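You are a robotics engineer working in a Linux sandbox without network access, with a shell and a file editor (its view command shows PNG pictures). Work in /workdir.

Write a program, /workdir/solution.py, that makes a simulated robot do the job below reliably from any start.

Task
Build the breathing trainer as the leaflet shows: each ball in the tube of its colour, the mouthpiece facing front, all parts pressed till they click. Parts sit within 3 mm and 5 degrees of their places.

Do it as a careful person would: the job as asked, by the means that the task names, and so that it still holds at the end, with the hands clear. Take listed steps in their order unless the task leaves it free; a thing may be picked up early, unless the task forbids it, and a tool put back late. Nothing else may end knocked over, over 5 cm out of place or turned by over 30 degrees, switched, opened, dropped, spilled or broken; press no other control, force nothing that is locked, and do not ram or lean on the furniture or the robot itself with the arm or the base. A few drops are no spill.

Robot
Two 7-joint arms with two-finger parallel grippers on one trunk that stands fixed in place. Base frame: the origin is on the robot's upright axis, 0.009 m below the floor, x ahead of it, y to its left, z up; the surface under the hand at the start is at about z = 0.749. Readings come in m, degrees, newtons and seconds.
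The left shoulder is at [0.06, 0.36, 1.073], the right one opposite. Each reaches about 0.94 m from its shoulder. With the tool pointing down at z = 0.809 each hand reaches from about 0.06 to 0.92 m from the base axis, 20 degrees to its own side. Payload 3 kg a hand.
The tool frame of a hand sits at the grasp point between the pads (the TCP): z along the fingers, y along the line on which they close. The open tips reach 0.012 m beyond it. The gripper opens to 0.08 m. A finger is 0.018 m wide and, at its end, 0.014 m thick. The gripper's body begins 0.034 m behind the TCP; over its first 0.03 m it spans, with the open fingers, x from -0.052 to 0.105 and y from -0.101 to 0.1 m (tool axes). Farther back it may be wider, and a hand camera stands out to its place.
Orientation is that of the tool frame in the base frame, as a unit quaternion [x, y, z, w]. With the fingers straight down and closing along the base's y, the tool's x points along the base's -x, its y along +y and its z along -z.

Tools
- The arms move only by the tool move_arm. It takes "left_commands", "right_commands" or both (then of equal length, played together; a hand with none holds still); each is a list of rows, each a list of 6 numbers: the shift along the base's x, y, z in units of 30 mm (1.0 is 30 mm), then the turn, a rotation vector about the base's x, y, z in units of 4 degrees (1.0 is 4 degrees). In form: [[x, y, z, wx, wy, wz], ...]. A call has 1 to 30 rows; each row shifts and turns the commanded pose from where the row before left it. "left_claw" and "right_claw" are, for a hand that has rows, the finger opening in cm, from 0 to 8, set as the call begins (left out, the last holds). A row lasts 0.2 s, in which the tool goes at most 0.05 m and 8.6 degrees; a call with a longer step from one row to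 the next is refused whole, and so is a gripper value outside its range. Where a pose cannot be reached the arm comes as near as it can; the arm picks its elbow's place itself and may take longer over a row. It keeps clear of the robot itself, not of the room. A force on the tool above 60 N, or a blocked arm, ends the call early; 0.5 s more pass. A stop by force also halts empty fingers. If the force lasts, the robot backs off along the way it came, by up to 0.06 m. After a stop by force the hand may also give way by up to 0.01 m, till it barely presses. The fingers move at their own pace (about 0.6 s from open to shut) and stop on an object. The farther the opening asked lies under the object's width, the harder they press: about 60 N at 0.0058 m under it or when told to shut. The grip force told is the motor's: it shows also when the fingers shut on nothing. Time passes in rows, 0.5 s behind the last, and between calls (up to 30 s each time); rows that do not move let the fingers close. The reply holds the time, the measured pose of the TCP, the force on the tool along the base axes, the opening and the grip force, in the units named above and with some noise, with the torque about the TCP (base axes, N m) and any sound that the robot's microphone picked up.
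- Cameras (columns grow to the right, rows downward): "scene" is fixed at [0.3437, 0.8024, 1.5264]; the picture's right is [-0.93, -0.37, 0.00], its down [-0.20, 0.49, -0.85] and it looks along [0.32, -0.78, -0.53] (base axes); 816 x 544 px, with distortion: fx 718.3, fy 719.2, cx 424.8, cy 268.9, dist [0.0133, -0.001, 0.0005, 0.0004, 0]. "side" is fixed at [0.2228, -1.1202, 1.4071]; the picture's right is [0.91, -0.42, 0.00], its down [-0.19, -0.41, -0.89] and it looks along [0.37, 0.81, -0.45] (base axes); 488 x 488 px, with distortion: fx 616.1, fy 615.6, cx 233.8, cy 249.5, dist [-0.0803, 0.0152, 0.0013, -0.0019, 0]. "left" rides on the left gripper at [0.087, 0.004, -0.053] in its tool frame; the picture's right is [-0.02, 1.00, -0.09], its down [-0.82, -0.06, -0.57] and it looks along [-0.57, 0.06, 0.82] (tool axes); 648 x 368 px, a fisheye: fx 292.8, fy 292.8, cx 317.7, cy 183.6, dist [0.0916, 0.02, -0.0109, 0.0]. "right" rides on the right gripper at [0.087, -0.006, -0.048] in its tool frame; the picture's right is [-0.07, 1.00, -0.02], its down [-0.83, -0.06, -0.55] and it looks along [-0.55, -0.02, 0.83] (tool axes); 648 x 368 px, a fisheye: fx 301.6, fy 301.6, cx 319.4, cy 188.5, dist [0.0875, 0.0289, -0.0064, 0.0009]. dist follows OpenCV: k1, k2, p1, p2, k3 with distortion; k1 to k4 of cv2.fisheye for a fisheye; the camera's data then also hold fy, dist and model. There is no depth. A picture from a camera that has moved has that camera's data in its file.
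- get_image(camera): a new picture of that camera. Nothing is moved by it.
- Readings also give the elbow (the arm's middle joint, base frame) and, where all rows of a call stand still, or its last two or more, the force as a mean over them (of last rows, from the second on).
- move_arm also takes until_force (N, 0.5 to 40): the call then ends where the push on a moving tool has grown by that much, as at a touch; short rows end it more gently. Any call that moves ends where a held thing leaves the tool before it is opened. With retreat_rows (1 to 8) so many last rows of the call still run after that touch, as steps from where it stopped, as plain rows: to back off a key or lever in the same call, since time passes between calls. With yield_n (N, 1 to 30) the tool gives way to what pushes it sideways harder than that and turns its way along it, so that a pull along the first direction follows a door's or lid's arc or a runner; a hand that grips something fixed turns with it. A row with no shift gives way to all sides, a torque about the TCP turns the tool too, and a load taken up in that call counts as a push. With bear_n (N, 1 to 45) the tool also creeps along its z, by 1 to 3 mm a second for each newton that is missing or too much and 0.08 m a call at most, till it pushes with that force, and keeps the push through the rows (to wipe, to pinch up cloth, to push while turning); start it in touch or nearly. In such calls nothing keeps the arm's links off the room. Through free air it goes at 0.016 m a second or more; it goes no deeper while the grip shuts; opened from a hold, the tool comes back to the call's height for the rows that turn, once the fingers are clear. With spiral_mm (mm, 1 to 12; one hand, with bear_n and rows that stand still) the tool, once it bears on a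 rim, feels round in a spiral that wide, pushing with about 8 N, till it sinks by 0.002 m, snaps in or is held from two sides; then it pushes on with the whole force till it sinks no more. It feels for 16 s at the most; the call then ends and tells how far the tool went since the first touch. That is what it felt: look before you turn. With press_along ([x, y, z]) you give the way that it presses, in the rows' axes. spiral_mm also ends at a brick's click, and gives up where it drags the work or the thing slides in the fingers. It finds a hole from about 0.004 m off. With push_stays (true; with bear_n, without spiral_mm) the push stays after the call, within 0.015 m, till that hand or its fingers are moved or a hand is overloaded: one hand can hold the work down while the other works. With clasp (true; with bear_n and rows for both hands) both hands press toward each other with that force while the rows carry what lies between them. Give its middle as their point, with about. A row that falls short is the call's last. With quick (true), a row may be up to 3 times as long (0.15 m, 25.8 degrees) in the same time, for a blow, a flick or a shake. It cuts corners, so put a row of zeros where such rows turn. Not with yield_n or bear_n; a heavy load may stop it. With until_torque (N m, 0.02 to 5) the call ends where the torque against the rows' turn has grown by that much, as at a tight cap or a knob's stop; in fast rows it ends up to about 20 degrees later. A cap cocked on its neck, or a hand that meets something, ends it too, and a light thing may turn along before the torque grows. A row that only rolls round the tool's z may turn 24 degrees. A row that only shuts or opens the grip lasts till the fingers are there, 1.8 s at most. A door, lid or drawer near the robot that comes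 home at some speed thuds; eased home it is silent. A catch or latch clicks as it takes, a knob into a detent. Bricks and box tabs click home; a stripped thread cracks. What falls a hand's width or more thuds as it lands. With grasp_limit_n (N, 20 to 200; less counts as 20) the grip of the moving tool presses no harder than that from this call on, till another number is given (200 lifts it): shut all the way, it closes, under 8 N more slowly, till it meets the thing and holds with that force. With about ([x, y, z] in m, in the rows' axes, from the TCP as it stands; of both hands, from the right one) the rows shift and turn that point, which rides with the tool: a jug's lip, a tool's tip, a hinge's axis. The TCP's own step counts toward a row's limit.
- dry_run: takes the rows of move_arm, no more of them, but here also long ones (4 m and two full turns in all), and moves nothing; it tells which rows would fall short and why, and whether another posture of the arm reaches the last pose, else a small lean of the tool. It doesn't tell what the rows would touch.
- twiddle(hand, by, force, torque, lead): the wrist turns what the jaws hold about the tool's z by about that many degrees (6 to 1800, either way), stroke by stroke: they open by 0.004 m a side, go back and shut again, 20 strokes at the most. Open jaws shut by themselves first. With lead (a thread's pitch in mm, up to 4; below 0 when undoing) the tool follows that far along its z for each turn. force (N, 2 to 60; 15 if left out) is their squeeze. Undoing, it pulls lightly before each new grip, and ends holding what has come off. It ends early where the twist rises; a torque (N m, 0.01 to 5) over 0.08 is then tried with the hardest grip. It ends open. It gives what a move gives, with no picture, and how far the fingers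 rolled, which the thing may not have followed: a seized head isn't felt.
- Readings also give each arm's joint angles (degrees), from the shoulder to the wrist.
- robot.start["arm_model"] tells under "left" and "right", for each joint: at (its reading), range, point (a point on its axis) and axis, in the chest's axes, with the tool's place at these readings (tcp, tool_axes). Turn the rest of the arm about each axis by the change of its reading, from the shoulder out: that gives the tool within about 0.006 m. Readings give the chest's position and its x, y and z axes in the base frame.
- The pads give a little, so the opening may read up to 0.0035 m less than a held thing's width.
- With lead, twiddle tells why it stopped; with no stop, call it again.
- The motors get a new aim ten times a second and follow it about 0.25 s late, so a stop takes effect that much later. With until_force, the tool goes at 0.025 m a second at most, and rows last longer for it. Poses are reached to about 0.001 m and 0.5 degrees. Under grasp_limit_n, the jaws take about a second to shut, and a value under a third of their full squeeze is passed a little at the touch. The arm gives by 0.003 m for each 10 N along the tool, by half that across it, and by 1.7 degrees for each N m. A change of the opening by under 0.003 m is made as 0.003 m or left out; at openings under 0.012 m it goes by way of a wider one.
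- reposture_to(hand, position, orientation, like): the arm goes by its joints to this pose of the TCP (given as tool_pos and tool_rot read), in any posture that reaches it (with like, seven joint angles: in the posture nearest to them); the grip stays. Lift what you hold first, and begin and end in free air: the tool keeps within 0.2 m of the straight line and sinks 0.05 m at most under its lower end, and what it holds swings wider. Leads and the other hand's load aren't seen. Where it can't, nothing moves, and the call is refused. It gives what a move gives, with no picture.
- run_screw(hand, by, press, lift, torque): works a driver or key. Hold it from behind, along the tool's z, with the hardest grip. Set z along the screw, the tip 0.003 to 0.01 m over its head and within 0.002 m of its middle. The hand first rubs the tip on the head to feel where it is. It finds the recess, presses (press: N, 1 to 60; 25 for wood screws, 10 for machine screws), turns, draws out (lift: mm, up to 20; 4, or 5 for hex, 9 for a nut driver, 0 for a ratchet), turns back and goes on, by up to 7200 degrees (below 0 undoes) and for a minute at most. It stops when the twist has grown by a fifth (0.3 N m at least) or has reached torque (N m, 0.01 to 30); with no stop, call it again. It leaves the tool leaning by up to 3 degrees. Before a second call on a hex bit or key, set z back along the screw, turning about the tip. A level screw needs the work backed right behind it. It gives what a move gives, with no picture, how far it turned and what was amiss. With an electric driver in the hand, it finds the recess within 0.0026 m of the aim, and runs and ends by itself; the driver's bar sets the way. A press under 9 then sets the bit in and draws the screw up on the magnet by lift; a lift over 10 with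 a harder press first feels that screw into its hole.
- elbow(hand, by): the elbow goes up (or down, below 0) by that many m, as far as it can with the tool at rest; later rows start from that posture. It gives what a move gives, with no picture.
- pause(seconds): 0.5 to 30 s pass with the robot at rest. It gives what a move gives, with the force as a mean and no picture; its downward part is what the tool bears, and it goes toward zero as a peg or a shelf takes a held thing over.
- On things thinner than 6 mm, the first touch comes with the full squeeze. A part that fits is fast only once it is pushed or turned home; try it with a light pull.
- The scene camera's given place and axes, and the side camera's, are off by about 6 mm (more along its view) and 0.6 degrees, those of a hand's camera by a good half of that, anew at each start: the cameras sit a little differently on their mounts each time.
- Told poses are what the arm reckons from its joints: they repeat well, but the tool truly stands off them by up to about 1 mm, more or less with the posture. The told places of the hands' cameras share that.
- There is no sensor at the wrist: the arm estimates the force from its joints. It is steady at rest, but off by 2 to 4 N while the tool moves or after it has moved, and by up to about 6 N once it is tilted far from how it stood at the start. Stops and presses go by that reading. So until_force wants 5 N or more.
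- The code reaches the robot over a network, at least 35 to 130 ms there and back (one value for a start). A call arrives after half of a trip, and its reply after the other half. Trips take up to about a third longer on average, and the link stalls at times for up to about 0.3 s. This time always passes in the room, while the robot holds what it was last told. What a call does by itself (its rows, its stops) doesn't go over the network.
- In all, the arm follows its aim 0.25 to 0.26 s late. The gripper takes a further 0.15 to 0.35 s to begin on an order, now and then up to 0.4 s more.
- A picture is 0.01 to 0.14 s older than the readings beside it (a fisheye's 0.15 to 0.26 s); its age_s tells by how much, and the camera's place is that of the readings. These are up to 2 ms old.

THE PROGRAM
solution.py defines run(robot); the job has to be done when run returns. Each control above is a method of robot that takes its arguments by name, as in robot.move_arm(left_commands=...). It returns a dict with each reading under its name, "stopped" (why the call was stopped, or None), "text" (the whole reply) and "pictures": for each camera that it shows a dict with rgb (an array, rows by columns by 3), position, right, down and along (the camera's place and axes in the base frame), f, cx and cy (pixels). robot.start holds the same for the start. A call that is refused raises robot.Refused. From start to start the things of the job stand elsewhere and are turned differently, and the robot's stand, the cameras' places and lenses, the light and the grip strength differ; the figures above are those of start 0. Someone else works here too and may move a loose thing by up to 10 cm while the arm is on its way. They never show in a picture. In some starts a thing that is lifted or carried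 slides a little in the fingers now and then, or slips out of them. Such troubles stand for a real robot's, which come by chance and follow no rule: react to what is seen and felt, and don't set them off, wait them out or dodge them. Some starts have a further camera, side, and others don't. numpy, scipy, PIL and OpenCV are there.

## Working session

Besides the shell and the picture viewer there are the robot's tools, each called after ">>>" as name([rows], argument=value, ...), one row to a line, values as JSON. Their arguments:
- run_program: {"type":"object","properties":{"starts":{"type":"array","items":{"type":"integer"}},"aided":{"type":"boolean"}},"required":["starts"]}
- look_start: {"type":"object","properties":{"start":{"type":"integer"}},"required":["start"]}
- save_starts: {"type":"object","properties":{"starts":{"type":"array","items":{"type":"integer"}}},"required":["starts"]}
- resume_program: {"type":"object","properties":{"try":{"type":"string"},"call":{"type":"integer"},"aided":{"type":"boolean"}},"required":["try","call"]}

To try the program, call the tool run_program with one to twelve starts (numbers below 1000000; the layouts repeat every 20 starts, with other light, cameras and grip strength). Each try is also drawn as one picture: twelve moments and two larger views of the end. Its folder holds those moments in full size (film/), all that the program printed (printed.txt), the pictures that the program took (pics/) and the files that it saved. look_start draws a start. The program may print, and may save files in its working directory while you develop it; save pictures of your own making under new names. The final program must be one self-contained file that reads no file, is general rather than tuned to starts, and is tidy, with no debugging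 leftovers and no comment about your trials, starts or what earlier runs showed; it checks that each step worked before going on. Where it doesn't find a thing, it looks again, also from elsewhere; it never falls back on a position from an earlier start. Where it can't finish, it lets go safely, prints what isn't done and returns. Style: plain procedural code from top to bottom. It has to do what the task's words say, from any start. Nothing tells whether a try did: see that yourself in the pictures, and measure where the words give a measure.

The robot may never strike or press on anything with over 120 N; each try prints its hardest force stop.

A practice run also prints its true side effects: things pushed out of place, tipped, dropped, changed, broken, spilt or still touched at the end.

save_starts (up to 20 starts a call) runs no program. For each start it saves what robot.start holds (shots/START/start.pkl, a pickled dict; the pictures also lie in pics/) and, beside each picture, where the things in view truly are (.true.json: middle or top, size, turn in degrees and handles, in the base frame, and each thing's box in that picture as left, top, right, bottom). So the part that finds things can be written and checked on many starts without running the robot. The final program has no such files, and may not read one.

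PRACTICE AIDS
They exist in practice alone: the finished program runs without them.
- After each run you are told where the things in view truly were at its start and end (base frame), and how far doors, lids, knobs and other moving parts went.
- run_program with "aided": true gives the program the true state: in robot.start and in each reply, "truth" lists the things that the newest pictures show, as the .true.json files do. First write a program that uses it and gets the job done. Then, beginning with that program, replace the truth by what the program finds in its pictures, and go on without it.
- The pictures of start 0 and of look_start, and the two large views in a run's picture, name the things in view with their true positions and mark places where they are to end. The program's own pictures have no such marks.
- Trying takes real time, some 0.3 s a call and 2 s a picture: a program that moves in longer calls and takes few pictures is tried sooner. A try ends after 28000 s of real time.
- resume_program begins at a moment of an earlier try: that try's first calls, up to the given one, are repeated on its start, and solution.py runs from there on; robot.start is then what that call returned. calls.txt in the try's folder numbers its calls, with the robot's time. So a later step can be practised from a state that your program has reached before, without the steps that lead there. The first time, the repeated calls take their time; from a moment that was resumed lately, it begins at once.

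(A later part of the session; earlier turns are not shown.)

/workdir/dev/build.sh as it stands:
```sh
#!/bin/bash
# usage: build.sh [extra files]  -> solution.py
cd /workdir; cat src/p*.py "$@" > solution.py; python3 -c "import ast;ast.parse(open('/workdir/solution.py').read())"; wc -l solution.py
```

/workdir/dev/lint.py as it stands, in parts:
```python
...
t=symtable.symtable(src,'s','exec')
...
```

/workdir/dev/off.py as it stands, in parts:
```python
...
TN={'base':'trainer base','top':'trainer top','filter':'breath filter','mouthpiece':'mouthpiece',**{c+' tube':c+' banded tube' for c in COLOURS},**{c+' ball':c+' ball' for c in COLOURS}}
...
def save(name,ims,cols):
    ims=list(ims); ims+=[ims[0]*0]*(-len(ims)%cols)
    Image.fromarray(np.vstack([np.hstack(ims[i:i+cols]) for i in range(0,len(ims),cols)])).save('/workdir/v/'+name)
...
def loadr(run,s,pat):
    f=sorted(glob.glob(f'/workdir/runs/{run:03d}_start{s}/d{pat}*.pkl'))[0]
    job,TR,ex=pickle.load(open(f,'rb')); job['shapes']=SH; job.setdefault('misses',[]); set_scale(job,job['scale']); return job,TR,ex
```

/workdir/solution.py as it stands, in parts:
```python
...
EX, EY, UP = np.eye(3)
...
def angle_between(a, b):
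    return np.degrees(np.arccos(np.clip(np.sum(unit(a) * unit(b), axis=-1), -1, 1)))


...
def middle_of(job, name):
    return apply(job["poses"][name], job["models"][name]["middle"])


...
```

>>> resume_program(try="034_start33", call=827, aided=true)

```text
start 33: the program ran to its end; ended at 1509 s after 135 calls; force stops 0; side effects: none; picture: runs/036_start33/film.png
truly, at the start (base frame, m): trainer base middle [0.726, 0.086, 0.801], turned -72.0 degrees; red ball middle [0.782, -0.09, 0.761], turned 19.0 degrees; yellow ball middle [0.81, -0.177, 0.761], turned -93.0 degrees; green ball middle [0.796, -0.133, 0.761], turned -44.0 degrees; red banded tube middle [0.812, 0.371, 0.757], turned 94.0 degrees; yellow banded tube middle [0.732, 0.326, 0.796], turned -66.0 degrees; green banded tube middle [0.833, 0.197, 0.757], turned 119.0 degrees; trainer top middle [0.639, -0.039, 0.751], turned 117.0 degrees; breath filter middle [0.712, -0.222, 0.766], turned -53.0 degrees; mouthpiece middle [0.883, -0.029, 0.768], turned -88.0 degrees; blue dust cap middle [0.633, 0.434, 0.749], turned -136.0 degrees; burn gel box middle [0.727, -0.339, 0.758], turned -109.0 degrees; grooved post middle [0.73, 0.575, 0.833], turned -137.0 degrees; white dust cap middle [0.531, 0.503, 0.749], turned -49.0 degrees; ball holder middle [0.796, -0.133, 0.748], turned -72.0 degrees; small mirror middle [0.822, 0.529, 0.791], turned -137.0 degrees
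truly, at the end (base frame, m): trainer base middle [0.651, 0.12, 0.801], turned -90.0 degrees; red ball middle [0.666, 0.165, 0.763], turned 117.0 degrees; yellow ball middle [0.664, 0.12, 0.763], turned 94.0 degrees; red banded tube middle [0.665, 0.164, 0.806], turned 62.0 degrees; yellow banded tube middle [0.665, 0.12, 0.806], turned -6.0 degrees; green banded tube middle [0.665, 0.076, 0.806], turned 50.0 degrees; trainer top middle [0.675, 0.12, 0.861], turned -90.0 degrees; breath filter middle [0.614, 0.12, 0.791], turned 67.0 degrees; mouthpiece middle [0.605, 0.12, 0.828], turned -92.0 degrees; grooved post middle [0.73, 0.575, 0.833], turned -137.0 degrees; blue eye cup middle [0.589, 0.564, 0.761], turned -33.0 degrees; white eye cup middle [0.605, 0.665, 0.761], turned -115.0 degrees; grooved post middle [0.783, 0.624, 0.833], turned -137.0 degrees; white dust cap middle [0.531, 0.503, 0.749], turned -49.0 degrees; brown carton right bottom flap middle [0.705, -0.648, 0.746], turned to -0.0 degrees (shut 90.0, open 0.0); brown carton back bottom flap middle [0.725, -0.619, 0.753], turned to 0.0 degrees (shut 90.0, open 0.0)
truly, parts that move: brown carton back bottom flap turns from 90 (shut) to 0 (open) degrees: 0 at the start, 0 to 0 on the way, 0 at the end; brown carton right bottom flap turns from 90 (shut) to 0 (open) degrees: -0 at the start, -0 to -0 on the way, -0 at the end; brown carton front bottom flap turns from 90 (shut) to 0 (open) degrees: 0 at the start, 0 to 0 on the way, 0 at the end; brown carton back wall turns from 90 (shut) to 0 (open) degrees: 178 at the start, 178 to 178 on the way, 178 at the end; brown carton left bottom flap turns from 90 (shut) to 0 (open) degrees: 0 at the start, 0 to 0 on the way, 0 at the end
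```

```bash
cd /workdir && cut -c1-150 runs/036_start33/trace.txt | tail -n +10
```

```text
  21   slide_trainer mouthpiece
  31    inspect -> base 0.63 at (640.8 -0.1 742.5) tilt 0 err(-0.1 -0.2 0.3) tilt 0/0 yaw -91/-90 [4s]
  31    grip_in_place filter
  31     plan_route -> filter 1.9 left handover=False at(0.0 0.0 50.1) (604.5 0.3 817.2) lean 30 yaw 179 [9s]
  58    inspect -> base 0.74 at (651.0 119.7 742.3) tilt 0 err(0.0 -0.3 0.1) tilt 0/0 yaw -91/-91 
  68  inspect -> mouthpiece 0.75 at (891.7 -29.1 742.6) tilt 0 err(-0.4 -0.4 0.8) tilt 0/0 yaw -88/-88 
  68  plan_route -> mouthpiece 10.4 right handover=False at(0.0 -3.1 24.5) (888.6 -29.2 767.1) lean 50 yaw -178 
  86   measure_hold -> mouthpiece 0.82 w29.1 f48 err(-0.3 0.2 -0.0) tilt 0/1 yaw -88/-89 v1 slid 0.54  
  92    measure_hold -> mouthpiece 0.82 w29.1 f48 err(-0.3 -0.0 0.1) tilt 0/0 yaw -90/-91 v1 slid 0.55  
  92    check_base -> 0.84 n974 err(-0.1 0.1 -0.1) tilt 0/0 yaw -91/-91 
  94   line_up -> right(611.5 120.6 827.3) lean 50 yaw 179 
  95   stopped row 10 (right hand): the force on the tool changed by as much as was  (611.8 120.8 838.1)
 100   press -> limit 20 above lowest -2.8 f 2 
 108    heard snap [0, 22]
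 111   press -> limit 48 above lowest 2.6 f 4 
 114  insert -> True 
 126  seen_in_seat -> mouthpiece 0.76 off(0.1 -0.5 -0.2) 1 askew -1.1 err(-1.2 0.5 -0.5) tilt 0/0 yaw -91/-92 
 126 free_hands 
 133  !! reposture_to 
 135 FINAL yellowt(0.6 0.0 0.3) tilt 0/0 redtube(0.6 0.2 0.3) tilt 0/0 greentu(0.6 -0.2 0.3) tilt 0/0 yellowb(1.6 0.0 0.1) redball(-0.4 -0.8 0.1) gree
 135 cpu 30
```

```bash
cd /workdir && dev/build.sh && python dev/lint.py; awk 'length>125' solution.py | wc -l; grep -n -i -E "open\(|pickle|truth|trial|debug|TODO" solution.py; sed -n 1,30p solution.py; cat > /tmp/t.py <<'E'
exec(open('/workdir/dev/off.py').read())
for r,s,c,n in((28,27,208,'yellow tube'),(28,35,349,'red tube'),(34,33,398,'green tube'),(34,39,673,'filter')):
    job,TR,_=loadr(r,s,f'{c:04d}_exc'); t=TR[TN[n]]; print(s,n,t['centre']-middle_of(job,n),t['tilt'],round(angle_between(job['poses'][n][:3,2],UP)),c-t['n'])
E
python /tmp/t.py
```

```text
2231 solution.py
unused: []
long lines []
0
"""Builds the breathing trainer: tubes, balls, top, filter and mouthpiece, in the leaflet's order.

Parts are found by colour and measured by fitting their outlines in the hand cameras' pictures.
Lengths are in metres, angles in degrees, poses are 4 x 4 matrices in the base frame.
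"""
from itertools import permutations, product

import cv2
import numpy as np
from scipy import ndimage
from scipy.spatial import ConvexHull, cKDTree
from scipy.spatial.transform import Rotation

HANDS = ("left", "right")
OTHER = {"left": "right", "right": "left"}
SIDE = {"left": 1.0, "right": -1.0}
COLOURS = ("red", "yellow", "green")
EX, EY, UP = np.eye(3)
FINGERS_DOWN = np.diag([-1.0, 1.0, -1.0])


class Setback(Exception):
    """A step did not work as planned."""


# ---------------------------------------------------------------- geometry

def unit(v):
    v = np.asarray(v, float)
    return v / (np.linalg.norm(v, axis=-1, keepdims=True) + 1e-12)
27 yellow tube [-0.053  0.015 -0.   ] 90 90 0
35 red tube [ 0.067  0.077 -0.001] 90 90 0
33 green tube [ 0.02  -0.074  0.   ] 90 90 0
39 filter [-0.045 -0.055  0.   ] 0 0 0
```

>>> run_program(starts=[40,41,42,43,44,45,46,47,48,49])

```text
start 40: the program ran to its end; ended at 1564 s after 1024 calls; force stops 1, the hardest at 60 N; side effects: none; picture: runs/037_start40/film.png
truly, at the start (base frame, m): trainer base middle [0.822, -0.112, 0.81], turned -15.0 degrees; red ball middle [0.84, -0.305, 0.77], turned 162.0 degrees; yellow ball middle [0.859, -0.341, 0.77], turned 35.0 degrees; green ball middle [0.878, -0.376, 0.77], turned -7.0 degrees; red banded tube middle [0.649, -0.004, 0.804], turned -111.0 degrees; yellow banded tube middle [0.853, 0.072, 0.764], turned 91.0 degrees; green banded tube middle [0.684, 0.056, 0.764], turned -23.0 degrees; trainer top middle [0.613, -0.362, 0.759], turned -80.0 degrees; breath filter middle [0.637, -0.202, 0.774], turned 93.0 degrees; mouthpiece middle [0.743, -0.339, 0.763], turned -107.0 degrees; white dust cap middle [0.641, 0.257, 0.758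], turned -70.0 degrees; blue dust cap middle [0.712, 0.224, 0.758], turned -44.0 degrees; grooved post middle [0.793, 0.274, 0.833], turned -82.0 degrees; grooved post middle [0.784, 0.34, 0.833], turned -82.0 degrees; blue eye cup middle [0.681, 0.407, 0.771], turned -71.0 degrees; picture plate middle [0.832, 0.313, 0.787], turned -82.0 degrees
truly, at the end (base frame, m): trainer base middle [0.672, -0.059, 0.81], turned -105.0 degrees; red ball middle [0.697, -0.02, 0.771], turned -12.0 degrees; yellow ball middle [0.687, -0.063, 0.771], turned 1.0 degrees; green ball middle [0.674, -0.107, 0.771], turned 68.0 degrees; red banded tube middle [0.697, -0.019, 0.815], turned 66.0 degrees; yellow banded tube middle [0.686, -0.063, 0.815], turned -35.0 degrees; green banded tube middle [0.675, -0.107, 0.815], turned -74.0 degrees; trainer top middle [0.696, -0.066, 0.871], turned -105.0 degrees; breath filter middle [0.635, -0.05, 0.8], turned -22.0 degrees; mouthpiece middle [0.627, -0.048, 0.837], turned -105.0 degrees; burn gel box middle [0.614, -0.625, 0.764], turned -89.0 degrees; top sign middle [0.681, 0.572, 0.771], turned -88.0 degrees; eye pad box middle [0.696, 0.707, 0.778], turned -98.0 degrees; cold pack box middle [0.771, -0.614, 0.778], turned -40.0 degrees; eye pad box middle [0.674, 0.788, 0.778], turned -82.0 degrees; brown carton left bottom flap middle [0.701, -0.749, 0.757], turned to 0.0 degrees (shut 90.0, open 0.0)
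truly, parts that move: brown carton left bottom flap turns from 90 (shut) to 0 (open) degrees: 0 at the start, 0 to 0 on the way, 0 at the end; brown carton front bottom flap turns from 90 (shut) to 0 (open) degrees: 0 at the start, 0 to 0 on the way, 0 at the end
Setback: the left hand was stopped on its way.
The breathing trainer is built.

start 41: the program ran to its end; ended at 1433 s after 891 calls; force stops 0; side effects: none; picture: runs/037_start41/film.png
truly, at the start (base frame, m): trainer base middle [0.593, 0.231, 0.809], turned 8.0 degrees; red ball middle [0.709, -0.132, 0.759], turned 155.0 degrees; yellow ball middle [0.793, 0.019, 0.769], turned -90.0 degrees; green ball middle [0.779, -0.021, 0.771], turned 127.0 degrees; red banded tube middle [0.715, 0.218, 0.803], turned -64.0 degrees; yellow banded tube middle [0.808, 0.267, 0.763], turned -142.0 degrees; green banded tube middle [0.787, 0.169, 0.803], turned -50.0 degrees; trainer top middle [0.704, 0.018, 0.757], turned 102.0 degrees; breath filter middle [0.774, -0.288, 0.773], turned 166.0 degrees; mouthpiece middle [0.721, -0.224, 0.762], turned -4.0 degrees; grooved post middle [0.66, 0.53, 0.84], turned -92.0 degrees; white dust cap middle [0.538, 0.393, 0.756], turned -75.0 degrees; blue dust cap middle [0.651, 0.427, 0.756], turned -109.0 degrees; grooved post middle [0.663, 0.603, 0.84], turned -92.0 degrees; blue eye cup middle [0.594, 0.54, 0.768], turned -41.0 degrees; picture plate middle [0.71, 0.564, 0.789], turned -92.0 degrees
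truly, at the end (base frame, m): trainer base middle [0.644, 0.012, 0.809], turned -89.0 degrees; red ball middle [0.657, 0.058, 0.77], turned 25.0 degrees; yellow ball middle [0.658, 0.012, 0.77], turned -41.0 degrees; green ball middle [0.659, -0.033, 0.77], turned 94.0 degrees; red banded tube middle [0.658, 0.058, 0.814], turned -122.0 degrees; yellow banded tube middle [0.659, 0.012, 0.814], turned -24.0 degrees; green banded tube middle [0.66, -0.033, 0.814], turned -150.0 degrees; trainer top middle [0.67, 0.012, 0.871], turned -89.0 degrees; breath filter middle [0.606, 0.012, 0.799], turned -84.0 degrees; mouthpiece middle [0.597, 0.011, 0.837], turned -88.0 degrees; grooved post middle [0.663, 0.603, 0.84], turned -92.0 degrees; grooved post middle [0.66, 0.53, 0.84], turned -92.0 degrees; white eye cup middle [0.583, 0.603, 0.768], turned -75.0 degrees; blue eye cup middle [0.594, 0.54, 0.768], turned -41.0 degrees; picture plate middle [0.71, 0.564, 0.789], turned -92.0 degrees; top sign middle [0.487, 0.731, 0.772], turned -89.0 degrees
truly, parts that move: brown carton left bottom flap turns from 90 (shut) to 0 (open) degrees: 0 at the start, 0 to 0 on the way, 0 at the end; brown carton front bottom flap turns from 90 (shut) to 0 (open) degrees: 0 at the start, 0 to 0 on the way, 0 at the end
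Setback: the fingers met something on their way to the yellow tube.
The breathing trainer is built.

start 42: the program ran to its end; ended at 1478 s after 918 calls; force stops 0; side effects: none; picture: runs/037_start42/film.png
truly, at the start (base frame, m): 
truly, at the end (base frame, m): 
The breathing trainer is built.

start 43: the program ran to its end; ended at 1325 s after 832 calls; force stops 0; side effects: none; picture: runs/037_start43/film.png
truly, at the start (base frame, m): trainer base middle [0.821, -0.06, 0.799], turned -10.0 degrees; red ball middle [0.729, -0.257, 0.751], turned 142.0 degrees; yellow ball middle [0.804, -0.199, 0.761], turned 41.0 degrees; green ball middle [0.831, -0.231, 0.761], turned -140.0 degrees; red banded tube middle [0.607, 0.243, 0.755], turned -4.0 degrees; yellow banded tube middle [0.8, 0.086, 0.794], turned -108.0 degrees; green banded tube middle [0.624, 0.094, 0.755], turned 62.0 degrees; trainer top middle [0.608, -0.095, 0.75], turned 117.0 degrees; breath filter middle [0.648, -0.224, 0.765], turned 18.0 degrees; mouthpiece middle [0.827, -0.391, 0.767], turned -47.0 degrees; white dust cap middle [0.574, 0.353, 0.748], turned -69.0 degrees; blue dust cap middle [0.691, 0.376, 0.748], turned -70.0 degrees; blue eye cup middle [0.574, 0.44, 0.76], turned -146.0 degrees; grooved post middle [0.745, 0.464, 0.825], turned -124.0 degrees; white eye cup middle [0.624, 0.486, 0.76], turned -88.0 degrees; grooved post middle [0.783, 0.52, 0.825], turned -124.0 degrees
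truly, at the end (base frame, m): trainer base middle [0.64, -0.074, 0.799], turned -92.0 degrees; red ball middle [0.655, -0.03, 0.761], turned 81.0 degrees; yellow ball middle [0.653, -0.074, 0.761], turned -70.0 degrees; green ball middle [0.654, -0.118, 0.761], turned 140.0 degrees; red banded tube middle [0.655, -0.03, 0.805], turned 110.0 degrees; yellow banded tube middle [0.654, -0.074, 0.805], turned -133.0 degrees; green banded tube middle [0.653, -0.118, 0.805], turned 109.0 degrees; trainer top middle [0.664, -0.074, 0.86], turned -91.0 degrees; breath filter middle [0.603, -0.073, 0.79], turned -122.0 degrees; mouthpiece middle [0.594, -0.072, 0.827], turned -91.0 degrees; top sign middle [0.61, 0.643, 0.763], turned -86.0 degrees; white eye cup middle [0.624, 0.486, 0.76], turned -88.0 degrees; grooved post middle [0.745, 0.464, 0.825], turned -124.0 degrees; grooved post middle [0.783, 0.52, 0.825], turned -124.0 degrees; burn gel box middle [0.601, -0.458, 0.756], turned -56.0 degrees; cold pack box middle [0.71, -0.552, 0.759], turned -85.0 degrees
truly, parts that move: brown carton left bottom flap turns from 90 (shut) to 0 (open) degrees: 0 at the start, 0 to 0 on the way, 0 at the end; brown carton left wall turns from 90 (shut) to 0 (open) degrees: 2 at the start, 2 to 2 on the way, 2 at the end; brown carton front bottom flap turns from 90 (shut) to 0 (open) degrees: 0 at the start, 0 to 0 on the way, 0 at the end; brown carton left top flap turns from 90 (shut) to 0 (open) degrees: 0 at the start, 0 to 0 on the way, 0 at the end
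The breathing trainer is built.

start 44: the program ran to its end; ended at 1234 s after 792 calls; force stops 0; side effects: none; picture: runs/037_start44/film.png
truly, at the start (base frame, m): trainer base middle [0.768, -0.063, 0.811], turned -2.0 degrees; red ball middle [0.777, -0.279, 0.77], turned 6.0 degrees; yellow ball middle [0.763, -0.321, 0.77], turned -135.0 degrees; green ball middle [0.749, -0.363, 0.77], turned -42.0 degrees; red banded tube middle [0.622, -0.007, 0.806], turned -77.0 degrees; yellow banded tube middle [0.806, 0.081, 0.765], turned -98.0 degrees; green banded tube middle [0.846, 0.184, 0.806], turned -129.0 degrees; trainer top middle [0.644, 0.127, 0.759], turned 62.0 degrees; breath filter middle [0.572, -0.231, 0.775], turned 164.0 degrees; mouthpiece middle [0.582, -0.289, 0.777], turned -66.0 degrees; grooved post middle [0.784, 0.379, 0.842], turned -120.0 degrees; white dust cap middle [0.616, 0.324, 0.757], turned -69.0 degrees; blue dust cap middle [0.694, 0.362, 0.757], turned -154.0 degrees; burn gel box middle [0.561, -0.546, 0.764], turned -43.0 degrees; cold pack box middle [0.676, -0.497, 0.767], turned -96.0 degrees; grooved post middle [0.821, 0.443, 0.842], turned -120.0 degrees
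truly, at the end (base frame, m): trainer base middle [0.637, -0.061, 0.811], turned -88.0 degrees; red ball middle [0.651, -0.014, 0.771], turned -113.0 degrees; yellow ball middle [0.652, -0.061, 0.771], turned -12.0 degrees; green ball middle [0.653, -0.108, 0.771], turned -131.0 degrees; red banded tube middle [0.651, -0.015, 0.817], turned -45.0 degrees; yellow banded tube middle [0.653, -0.061, 0.817], turned 12.0 degrees; green banded tube middle [0.654, -0.107, 0.817], turned -58.0 degrees; trainer top middle [0.663, -0.061, 0.874], turned -88.0 degrees; breath filter middle [0.599, -0.062, 0.801], turned 25.0 degrees; mouthpiece middle [0.589, -0.063, 0.839], turned -88.0 degrees; burn gel box middle [0.561, -0.546, 0.764], turned -43.0 degrees; top sign middle [0.668, 0.614, 0.77], turned -103.0 degrees; brown carton left bottom flap middle [0.641, -0.665, 0.757], turned to 0.0 degrees (shut 90.0, open 0.0); brown carton front bottom flap middle [0.617, -0.69, 0.751], turned to 0.0 degrees (shut 90.0, open 0.0); cold pack box middle [0.676, -0.497, 0.767], turned -96.0 degrees; blue eye cup middle [0.67, 0.468, 0.768], turned -120.0 degrees
truly, parts that move: brown carton left bottom flap turns from 90 (shut) to 0 (open) degrees: 0 at the start, 0 to 0 on the way, 0 at the end; brown carton front bottom flap turns from 90 (shut) to 0 (open) degrees: 0 at the start, 0 to 0 on the way, 0 at the end; brown carton left wall turns from 90 (shut) to 0 (open) degrees: 2 at the start, 2 to 2 on the way, 2 at the end
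The breathing trainer is built.

start 45: the program ran to its end; ended at 1467 s after 923 calls; force stops 0; side effects: none; picture: runs/037_start45/film.png
truly, at the start (base frame, m): trainer base middle [0.765, 0.047, 0.794], turned -86.0 degrees; red ball middle [0.794, -0.173, 0.756], turned -3.0 degrees; yellow ball middle [0.806, -0.215, 0.756], turned -153.0 degrees; green ball middle [0.782, -0.13, 0.756], turned 98.0 degrees; red banded tube middle [0.644, -0.126, 0.751], turned -73.0 degrees; yellow banded tube middle [0.769, 0.193, 0.751], turned 33.0 degrees; green banded tube middle [0.586, 0.051, 0.751], turned 117.0 degrees; trainer top middle [0.579, 0.238, 0.746], turned 30.0 degrees; breath filter middle [0.871, 0.059, 0.761], turned 51.0 degrees; mouthpiece middle [0.657, -0.24, 0.762], turned 5.0 degrees; burn gel box middle [0.709, -0.43, 0.752], turned -100.0 degrees; ball holder middle [0.794, -0.173, 0.743], turned -74.0 degrees; white dust cap middle [0.515, 0.322, 0.745], turned -116.0 degrees; grooved post middle [0.726, 0.448, 0.826], turned -93.0 degrees; cold pack box middle [0.86, -0.433, 0.754], turned -39.0 degrees; blue eye cup middle [0.523, 0.439, 0.757], turned -43.0 degrees
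truly, at the end (base frame, m): trainer base middle [0.641, 0.043, 0.794], turned -92.0 degrees; red ball middle [0.656, 0.086, 0.757], turned 77.0 degrees; yellow ball middle [0.655, 0.042, 0.757], turned -144.0 degrees; green ball middle [0.654, 0.0, 0.757], turned 107.0 degrees; red banded tube middle [0.656, 0.085, 0.799], turned -61.0 degrees; yellow banded tube middle [0.655, 0.043, 0.799], turned 9.0 degrees; green banded tube middle [0.654, 0.0, 0.799], turned 101.0 degrees; trainer top middle [0.665, 0.042, 0.852], turned -92.0 degrees; breath filter middle [0.605, 0.044, 0.784], turned 94.0 degrees; mouthpiece middle [0.597, 0.044, 0.82], turned -92.0 degrees; grooved post middle [0.73, 0.519, 0.826], turned -93.0 degrees; top sign middle [0.494, 0.659, 0.761], turned -33.0 degrees; white eye cup middle [0.575, 0.512, 0.757], turned -91.0 degrees; grooved post middle [0.726, 0.448, 0.826], turned -93.0 degrees; blue eye cup middle [0.523, 0.439, 0.757], turned -43.0 degrees; blue dust cap middle [0.627, 0.457, 0.745], turned -79.0 degrees
truly, parts that move: brown carton front bottom flap turns from 90 (shut) to 0 (open) degrees: 0 at the start, 0 to 0 on the way, 0 at the end; brown carton left bottom flap turns from 90 (shut) to 0 (open) degrees: 0 at the start, 0 to 0 on the way, 0 at the end; brown carton back bottom flap turns from 90 (shut) to 0 (open) degrees: 0 at the start, 0 to 0 on the way, 0 at the end
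Setback: the filter is no longer where it was.
The breathing trainer is built.

start 46: the program ran to its end; ended at 1348 s after 887 calls; force stops 1, the hardest at 60 N; side effects: none; picture: runs/037_start46/film.png
truly, at the start (base frame, m): trainer base middle [0.806, -0.146, 0.804], turned 12.0 degrees; red ball middle [0.723, -0.327, 0.768], turned 93.0 degrees; yellow ball middle [0.75, -0.305, 0.768], turned -7.0 degrees; green ball middle [0.732, -0.377, 0.765], turned -83.0 degrees; red banded tube middle [0.687, 0.063, 0.76], turned -29.0 degrees; yellow banded tube middle [0.659, -0.094, 0.799], turned -77.0 degrees; green banded tube middle [0.829, -0.026, 0.799], turned -85.0 degrees; trainer top middle [0.588, -0.168, 0.755], turned 18.0 degrees; breath filter middle [0.66, 0.009, 0.77], turned -109.0 degrees; mouthpiece middle [0.592, -0.326, 0.759], turned -84.0 degrees; white dust cap middle [0.571, 0.252, 0.753], turned -97.0 degrees; blue eye cup middle [0.558, 0.343, 0.764], turned -126.0 degrees; blue dust cap middle [0.632, 0.316, 0.753], turned -135.0 degrees; grooved post middle [0.778, 0.262, 0.83], turned -133.0 degrees; grooved post middle [0.824, 0.312, 0.83], turned -133.0 degrees; picture plate middle [0.833, 0.257, 0.783], turned -133.0 degrees
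truly, at the end (base frame, m): trainer base middle [0.644, 0.028, 0.804], turned -89.0 degrees; red ball middle [0.657, 0.072, 0.766], turned 94.0 degrees; yellow ball middle [0.657, 0.028, 0.766], turned 74.0 degrees; green ball middle [0.659, -0.015, 0.766], turned -92.0 degrees; red banded tube middle [0.657, 0.072, 0.809], turned 75.0 degrees; yellow banded tube middle [0.658, 0.028, 0.809], turned 174.0 degrees; green banded tube middle [0.659, -0.016, 0.809], turned -25.0 degrees; trainer top middle [0.668, 0.028, 0.864], turned -89.0 degrees; breath filter middle [0.607, 0.027, 0.795], turned -138.0 degrees; mouthpiece middle [0.598, 0.027, 0.831], turned -89.0 degrees; burn gel box middle [0.544, -0.573, 0.762], turned -69.0 degrees; top sign middle [0.611, 0.514, 0.767], turned -81.0 degrees; eye pad box middle [0.638, 0.699, 0.776], turned -98.0 degrees; cold pack box middle [0.693, -0.551, 0.764], turned 126.0 degrees; eye pad box middle [0.616, 0.779, 0.776], turned -82.0 degrees; brown carton left bottom flap middle [0.64, -0.784, 0.754], turned to 0.0 degrees (shut 90.0, open 0.0)
truly, parts that move: brown carton left bottom flap turns from 90 (shut) to 0 (open) degrees: 0 at the start, 0 to 0 on the way, 0 at the end; brown carton front bottom flap turns from 90 (shut) to 0 (open) degrees: 0 at the start, 0 to 0 on the way, 0 at the end; brown carton left wall turns from 90 (shut) to 0 (open) degrees: 2 at the start, 2 to 2 on the way, 2 at the end
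The breathing trainer is built.

start 47: the program ran to its end; ended at 2125 s after 1252 calls; force stops 0; side effects: none; picture: runs/037_start47/film.png
truly, at the start (base frame, m): trainer base middle [0.77, -0.184, 0.793], turned 87.0 degrees; red ball middle [0.671, -0.387, 0.748], turned -80.0 degrees; yellow ball middle [0.833, -0.42, 0.759], turned -110.0 degrees; green ball middle [0.843, -0.38, 0.759], turned -98.0 degrees; red banded tube middle [0.64, -0.118, 0.752], turned 165.0 degrees; yellow banded tube middle [0.719, 0.031, 0.752], turned 112.0 degrees; green banded tube middle [0.796, 0.006, 0.789], turned -100.0 degrees; trainer top middle [0.866, 0.001, 0.747], turned -94.0 degrees; breath filter middle [0.56, -0.263, 0.761], turned 3.0 degrees; mouthpiece middle [0.602, -0.432, 0.751], turned 147.0 degrees; white dust cap middle [0.654, 0.236, 0.747], turned -69.0 degrees; burn gel box middle [0.556, -0.615, 0.754], turned -147.0 degrees; blue eye cup middle [0.704, 0.289, 0.759], turned -97.0 degrees; blue dust cap middle [0.774, 0.183, 0.747], turned -56.0 degrees; grooved post middle [0.866, 0.139, 0.821], turned -85.0 degrees
truly, at the end (base frame, m): trainer base middle [0.656, 0.011, 0.793], turned -90.0 degrees; red ball middle [0.669, 0.053, 0.758], turned -180.0 degrees; yellow ball middle [0.67, 0.012, 0.758], turned -117.0 degrees; green ball middle [0.67, -0.03, 0.758], turned -37.0 degrees; red banded tube middle [0.669, 0.052, 0.798], turned 91.0 degrees; yellow banded tube middle [0.669, 0.011, 0.798], turned -135.0 degrees; green banded tube middle [0.67, -0.03, 0.798], turned 0.0 degrees; trainer top middle [0.679, 0.011, 0.85], turned -89.0 degrees; breath filter middle [0.622, 0.011, 0.784], turned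 123.0 degrees; mouthpiece middle [0.613, 0.011, 0.819], turned -90.0 degrees; burn gel box middle [0.556, -0.615, 0.754], turned -147.0 degrees; cold pack box middle [0.678, -0.641, 0.755], turned -101.0 degrees; eye pad box middle [0.752, 0.625, 0.772], turned -105.0 degrees; top sign middle [0.699, 0.481, 0.762], turned -95.0 degrees; eye pad box middle [0.74, 0.708, 0.772], turned -89.0 degrees; brown carton left bottom flap middle [0.58, -0.77, 0.747], turned to 0.0 degrees (shut 90.0, open 0.0)
truly, parts that move: brown carton left bottom flap turns from 90 (shut) to 0 (open) degrees: 0 at the start, 0 to 0 on the way, 0 at the end; brown carton front bottom flap turns from 90 (shut) to 0 (open) degrees: 0 at the start, 0 to 0 on the way, 0 at the end; brown carton left wall turns from 90 (shut) to 0 (open) degrees: 2 at the start, 2 to 2 on the way, 2 at the end
Setback: the base is no longer where it was.
The breathing trainer is built.

start 48: the program ran to its end; ended at 1284 s after 853 calls; force stops 0; side effects: none; picture: runs/037_start48/film.png
truly, at the start (base frame, m): trainer base middle [0.673, -0.286, 0.787], turned 89.0 degrees; red ball middle [0.761, -0.41, 0.752], turned -109.0 degrees; yellow ball middle [0.792, -0.316, 0.754], turned -118.0 degrees; green ball middle [0.775, -0.37, 0.752], turned -109.0 degrees; red banded tube middle [0.666, -0.185, 0.782], turned -101.0 degrees; yellow banded tube middle [0.562, -0.198, 0.746], turned -102.0 degrees; green banded tube middle [0.864, 0.024, 0.782], turned -116.0 degrees; trainer top middle [0.8, -0.142, 0.741], turned 24.0 degrees; breath filter middle [0.558, -0.378, 0.755], turned 165.0 degrees; mouthpiece middle [0.641, -0.583, 0.745], turned -80.0 degrees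; white dust cap middle [0.637, 0.113, 0.741], turned -104.0 degrees; blue dust cap middle [0.744, 0.105, 0.741], turned -83.0 degrees; blue eye cup middle [0.739, 0.207, 0.754], turned -122.0 degrees; ball holder middle [0.775, -0.37, 0.738], turned -109.0 degrees
truly, at the end (base frame, m): trainer base middle [0.656, -0.031, 0.787], turned -92.0 degrees; red ball middle [0.671, 0.01, 0.752], turned 1.0 degrees; yellow ball middle [0.669, -0.031, 0.752], turned -100.0 degrees; green ball middle [0.668, -0.071, 0.752], turned 98.0 degrees; red banded tube middle [0.671, 0.01, 0.792], turned -42.0 degrees; yellow banded tube middle [0.67, -0.031, 0.792], turned 178.0 degrees; green banded tube middle [0.668, -0.071, 0.792], turned -28.0 degrees; trainer top middle [0.679, -0.031, 0.842], turned -92.0 degrees; breath filter middle [0.622, -0.03, 0.778], turned -77.0 degrees; mouthpiece middle [0.614, -0.03, 0.812], turned -91.0 degrees; cold pack box middle [0.635, -0.676, 0.75], turned -159.0 degrees; burn gel box middle [0.515, -0.731, 0.749], turned -64.0 degrees; eye pad box middle [0.787, 0.647, 0.763], turned -93.0 degrees; eye pad box middle [0.793, 0.563, 0.763], turned -109.0 degrees; top sign middle [0.748, 0.461, 0.755], turned -97.0 degrees; foil blanket box middle [0.748, -0.715, 0.746], turned -142.0 degrees
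truly, parts that move: brown carton left bottom flap turns from 90 (shut) to 0 (open) degrees: 0 at the start, 0 to 0 on the way, 0 at the end; brown carton left wall turns from 90 (shut) to 0 (open) degrees: 2 at the start, 2 to 2 on the way, 2 at the end
The breathing trainer is built.

start 49: the program ran to its end; ended at 2864 s after 1703 calls; force stops 0; side effects: none; picture: runs/037_start49/film.png
truly, at the start (base frame, m): trainer base middle [0.748, -0.188, 0.802], turned -103.0 degrees; red ball middle [0.746, -0.434, 0.77], turned 10.0 degrees; yellow ball middle [0.778, -0.346, 0.767], turned 98.0 degrees; green ball middle [0.767, -0.388, 0.767], turned -105.0 degrees; red banded tube middle [0.616, -0.102, 0.761], turned 14.0 degrees; yellow banded tube middle [0.741, 0.125, 0.761], turned 32.0 degrees; green banded tube middle [0.726, -0.078, 0.797], turned -110.0 degrees; trainer top middle [0.829, -0.017, 0.756], turned -87.0 degrees; breath filter middle [0.642, -0.456, 0.77], turned -177.0 degrees; mouthpiece middle [0.547, -0.498, 0.772], turned 153.0 degrees; white dust cap middle [0.694, 0.187, 0.755], turned -143.0 degrees; blue dust cap middle [0.693, 0.274, 0.755], turned -117.0 degrees; grooved post middle [0.847, 0.285, 0.831], turned -142.0 degrees; blue eye cup middle [0.631, 0.311, 0.767], turned -149.0 degrees
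truly, at the end (base frame, m): trainer base middle [0.637, -0.011, 0.802], turned -89.0 degrees; red ball middle [0.65, 0.03, 0.767], turned -102.0 degrees; yellow ball middle [0.65, -0.01, 0.767], turned -172.0 degrees; green ball middle [0.652, -0.051, 0.767], turned -24.0 degrees; red banded tube middle [0.65, 0.03, 0.807], turned 110.0 degrees; yellow banded tube middle [0.65, -0.01, 0.807], turned 3.0 degrees; green banded tube middle [0.651, -0.051, 0.807], turned -125.0 degrees; trainer top middle [0.66, -0.01, 0.857], turned -88.0 degrees; breath filter middle [0.603, -0.011, 0.793], turned -74.0 degrees; mouthpiece middle [0.595, -0.011, 0.827], turned -91.0 degrees; burn gel box middle [0.61, -0.676, 0.763], turned -44.0 degrees; cold pack box middle [0.708, -0.585, 0.767], turned -87.0 degrees; eye pad box middle [0.724, 0.666, 0.778], turned -101.0 degrees; eye pad box middle [0.706, 0.748, 0.778], turned -85.0 degrees; top sign middle [0.752, 0.493, 0.772], turned -96.0 degrees; brown carton left bottom flap middle [0.572, -0.827, 0.756], turned to 0.0 degrees (shut 90.0, open 0.0)
truly, parts that move: brown carton left bottom flap turns from 90 (shut) to 0 (open) degrees: 0 at the start, 0 to 0 on the way, 0 at the end; brown carton left wall turns from 90 (shut) to 0 (open) degrees: 2 at the start, 2 to 2 on the way, 2 at the end; brown carton front bottom flap turns from 90 (shut) to 0 (open) degrees: 0 at the start, 0 to 0 on the way, 0 at the end; brown carton left top flap turns from 90 (shut) to 0 (open) degrees: 0 at the start, 0 to 0 on the way, 0 at the end; brown carton front top flap turns from 90 (shut) to 0 (open) degrees: 0 at the start, 0 to 0 on the way, 0 at the end
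Setback: the red tube is no longer where it was.
Setback: the fingers did not get the red tube.
Setback: the base is no longer where it was.
Setback: the right hand was stopped on its way.
The breathing trainer is built.
```

```bash
cd /workdir && ls runs/037_start42 && ls runs/037_start42/pics | tail -20 && cat runs/037_start42/printed.txt && md5sum solution.py && wc -l solution.py
```

```text
calls.txt
film
film.png
pics
printed.txt
solution.py
892_left.json
892_left.png
894_right.json
894_right.png
909_left.json
909_left.png
919_left.json
919_left.png
926_left.json
926_left.png
932_left.json
932_left.png
939_left.json
939_left.png
944_left.json
944_left.png
963_left.json
963_left.png
968_left.json
968_left.png
The breathing trainer is built.
e0495e1629e947b4b0d647be2cd7b179  solution.py
2231 solution.py
```

View /workdir/runs/037_start42/film.png

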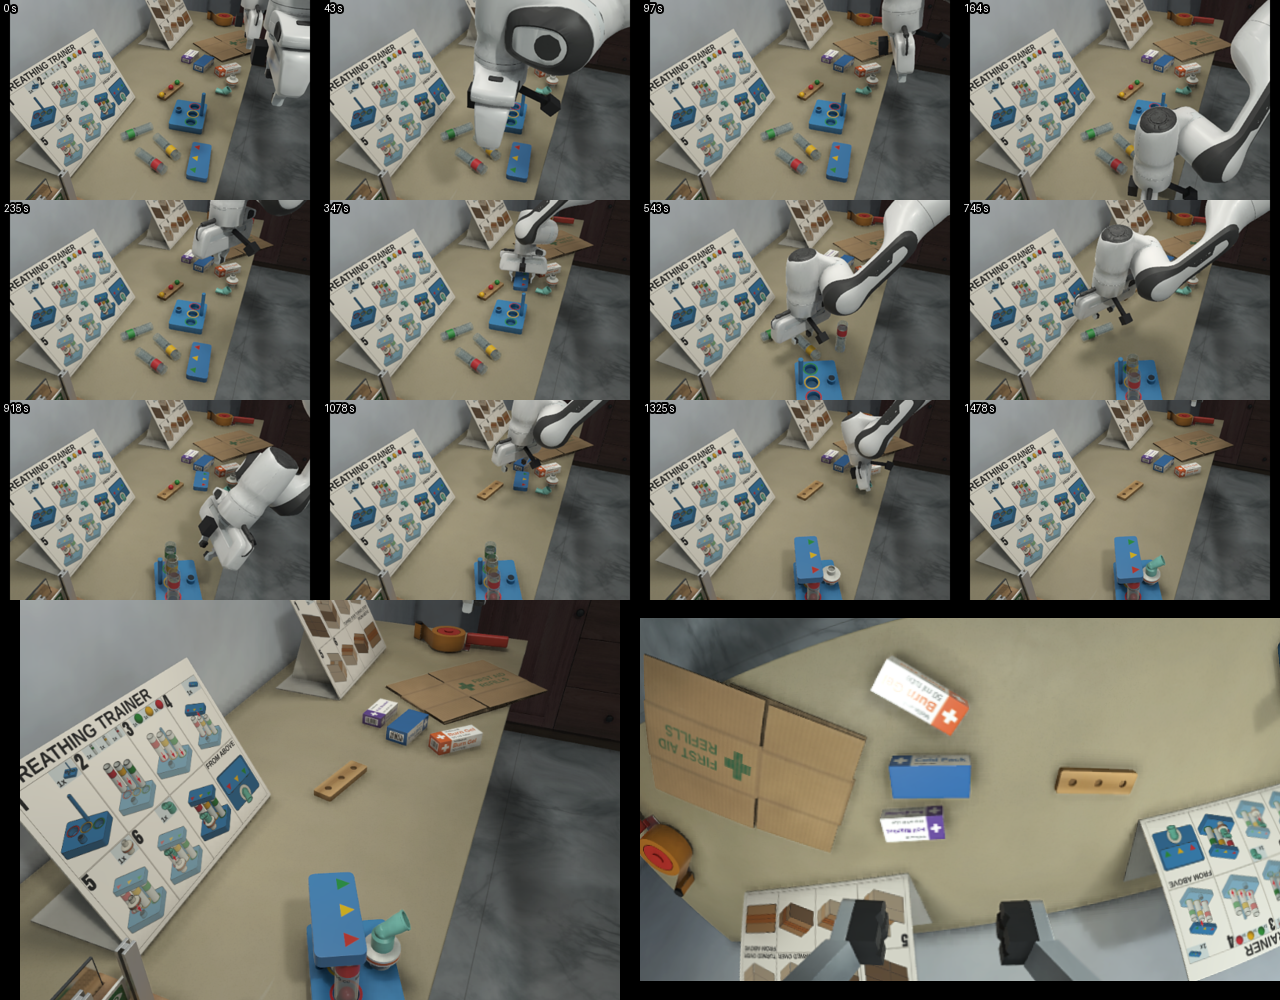

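```bash
cd /workdir && ls runs/037_start42/pics/*.png | sed 's/.*\///' | tr '\n' ' '; python3 -c "
from PIL import Image
import glob
fs=sorted(glob.glob('runs/037_start42/pics/*_left.png'))[-8:]
W=Image.new('RGB',(648*2,368*4))
for i,f in enumerate(fs):
    W.paste(Image.open(f).convert('RGB').resize((648,368)),((i%2)*648,(i//2)*368))
W.save('/tmp/m42.png');print(fs)
"
```

```text
000_left.png 000_right.png 000_scene.png 000_side.png 010_left.png 016_left.png 021_left.png 027_left.png 033_left.png 038_left.png 044_left.png 050_left.png 055_left.png 061_left.png 067_left.png 072_left.png 082_right.png 087_right.png 093_right.png 099_right.png 105_right.png 110_right.png 116_right.png 122_right.png 127_right.png 133_right.png 139_right.png 144_right.png 164_left.png 169_left.png 175_left.png 180_left.png 186_left.png 198_right.png 205_right.png 210_right.png 216_right.png 221_right.png 227_right.png 232_right.png 239_right.png 246_right.png 253_right.png 265_right.png 271_right.png 283_left.png 290_left.png 296_left.png 310_right.png 315_right.png 321_right.png 329_right.png 335_right.png 346_right.png 351_right.png 356_right.png 362_right.png 369_right.png 377_right.png 388_left.png 390_right.png 407_left.png 429_left.png 435_left.png 440_left.png 445_left.png 451_left.png 459_left.png 464_left.png 484_left.png 489_left.png 499_right.png 504_right.png 511_right.png 518_right.png 528_left.png 530_right.png 549_left.png 570_left.png 575_left.png 585_right.png 591_right.png 597_right.png 604_right.png 610_right.png 624_right.png 629_right.png 635_right.png 640_right.png 646_right.png 653_right.png 660_right.png 672_right.png 677_right.png 683_right.png 688_right.png 695_right.png 702_right.png 708_right.png 720_right.png 725_right.png 732_right.png 737_right.png 743_right.png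 750_right.png 756_right.png 782_right.png 787_right.png 793_right.png 798_right.png 804_right.png 812_right.png 818_right.png 851_right.png 856_right.png 863_right.png 868_right.png 874_right.png 882_right.png 892_left.png 894_right.png 909_left.png 919_left.png 926_left.png 932_left.png 939_left.png 944_left.png 963_left.png 968_left.png ['runs/037_start42/pics/909_left.png', 'runs/037_start42/pics/919_left.png', 'runs/037_start42/pics/926_left.png', 'runs/037_start42/pics/932_left.png', 'runs/037_start42/pics/939_left.png', 'runs/037_start42/pics/944_left.png', 'runs/037_start42/pics/963_left.png', 'runs/037_start42/pics/968_left.png']
```

View /tmp/m42.png

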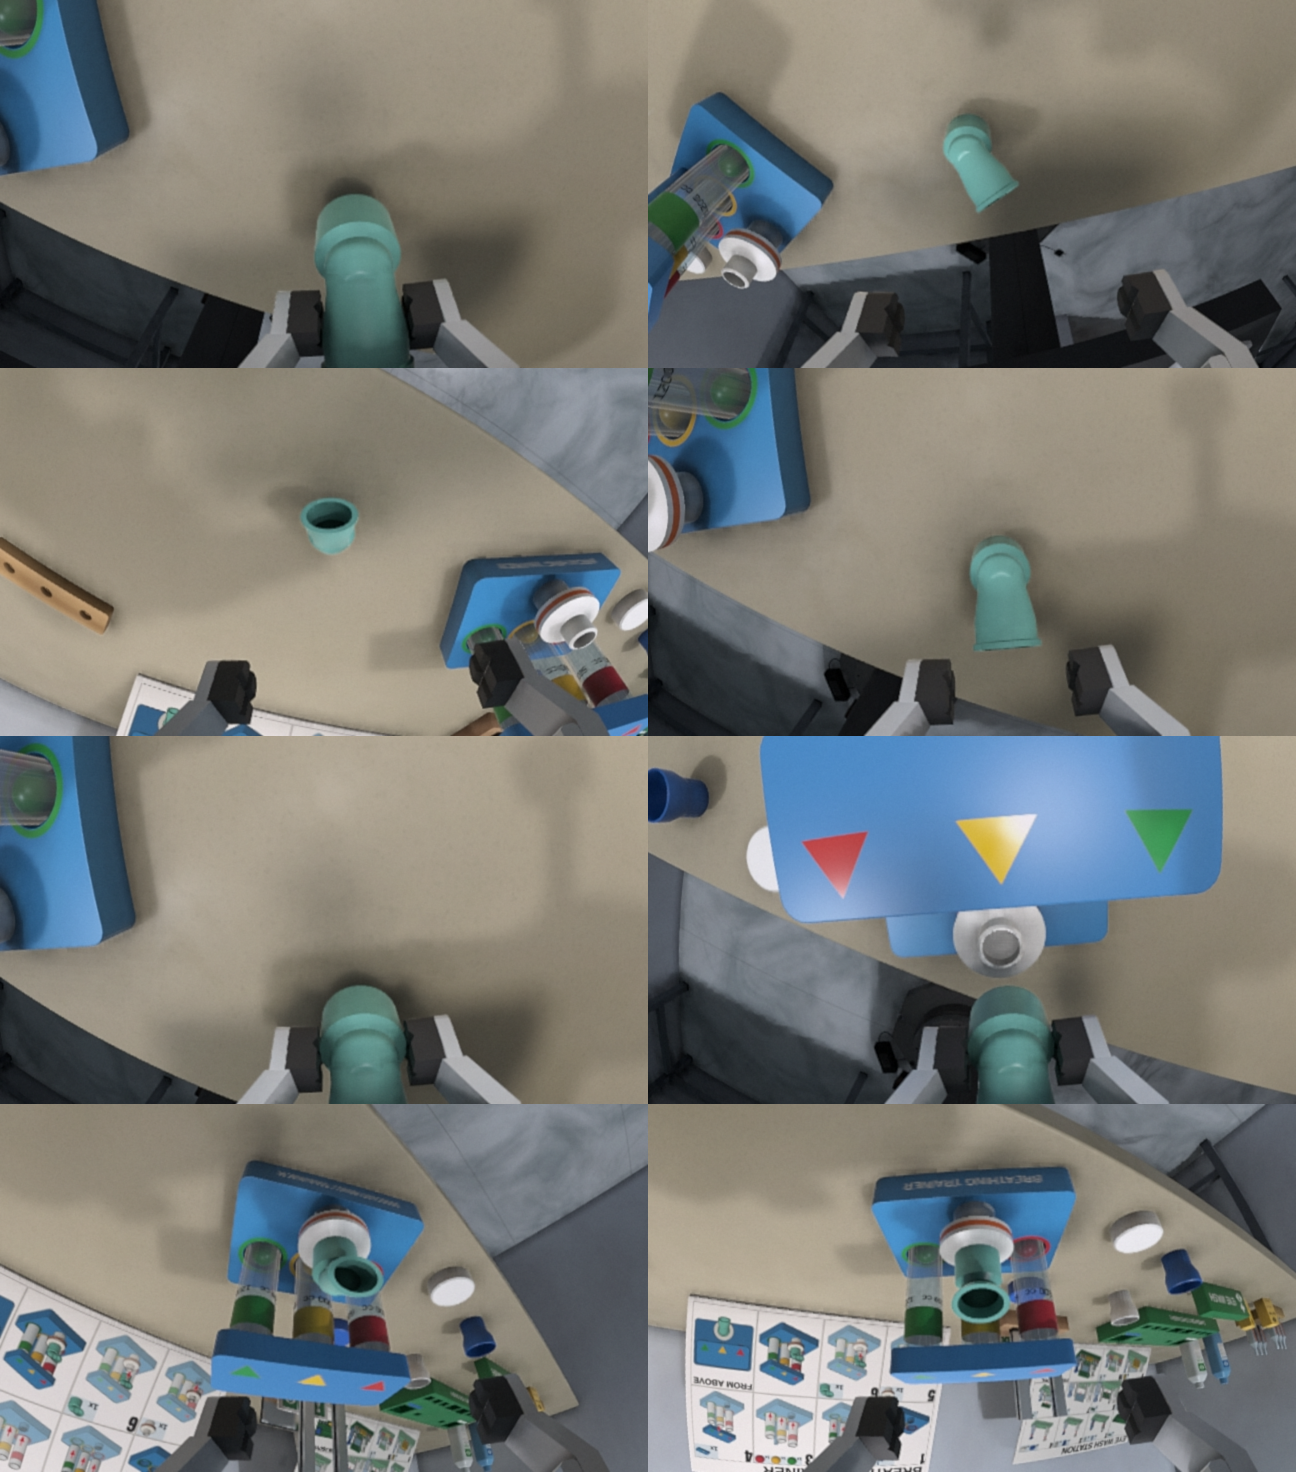

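```bash
cd /workdir && tail -12 runs/037_start42/calls.txt && cp solution.py /workdir/dev/final_037.py && cat > solution.py <<'EOF'
def run(robot):
    reply = robot.get_image(camera="left")
    for thing in reply.get("truth", []):
        print(thing)
EOF
cat dev/build.sh; cat dev/tr.sh; cat runs/037_start47/printed.txt runs/037_start49/printed.txt
```

```text
907 1457.3 s move_arm
908 1458.0 s move_arm
909 1459.4 s pause
910 1459.5 s get_image
911 1462.7 s pause
912 1463.8 s move_arm
913 1464.0 s dry_run
914 1470.5 s move_arm
915 1473.9 s move_arm
916 1474.7 s move_arm
917 1477.5 s reposture_to
918 1478.2 s move_arm
#!/bin/bash
# usage: build.sh [extra files]  -> solution.py
cd /workdir; cat src/p*.py "$@" > solution.py; python3 -c "import ast;ast.parse(open('/workdir/solution.py').read())"; wc -l solution.py
#!/bin/bash
for d in $(ls -d /workdir/runs/$1_start* | sort -V); do echo "== ${d##*start} $(grep -c 'heard snap' $d/trace.txt) snaps, $(grep -c reposture $d/trace.txt) repost, $(grep FINAL $d/trace.txt | grep -o 'mouthpi.*')"; grep -E '!! [^r]|dry|NONE|passed its|held thing left' $d/trace.txt | grep -v "was stopped on its way" | sed -E 's/ +/ /g; s/the commanded pose.*\(/(/' | cut -c1-150; done
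Setback: the base is no longer where it was.
The breathing trainer is built.
Setback: the red tube is no longer where it was.
Setback: the fingers did not get the red tube.
Setback: the base is no longer where it was.
Setback: the right hand was stopped on its way.
The breathing trainer is built.
```

>>> resume_program(try="037_start42", call=968, aided=true)

```text
refused: call: 1 to 918 in that try
```

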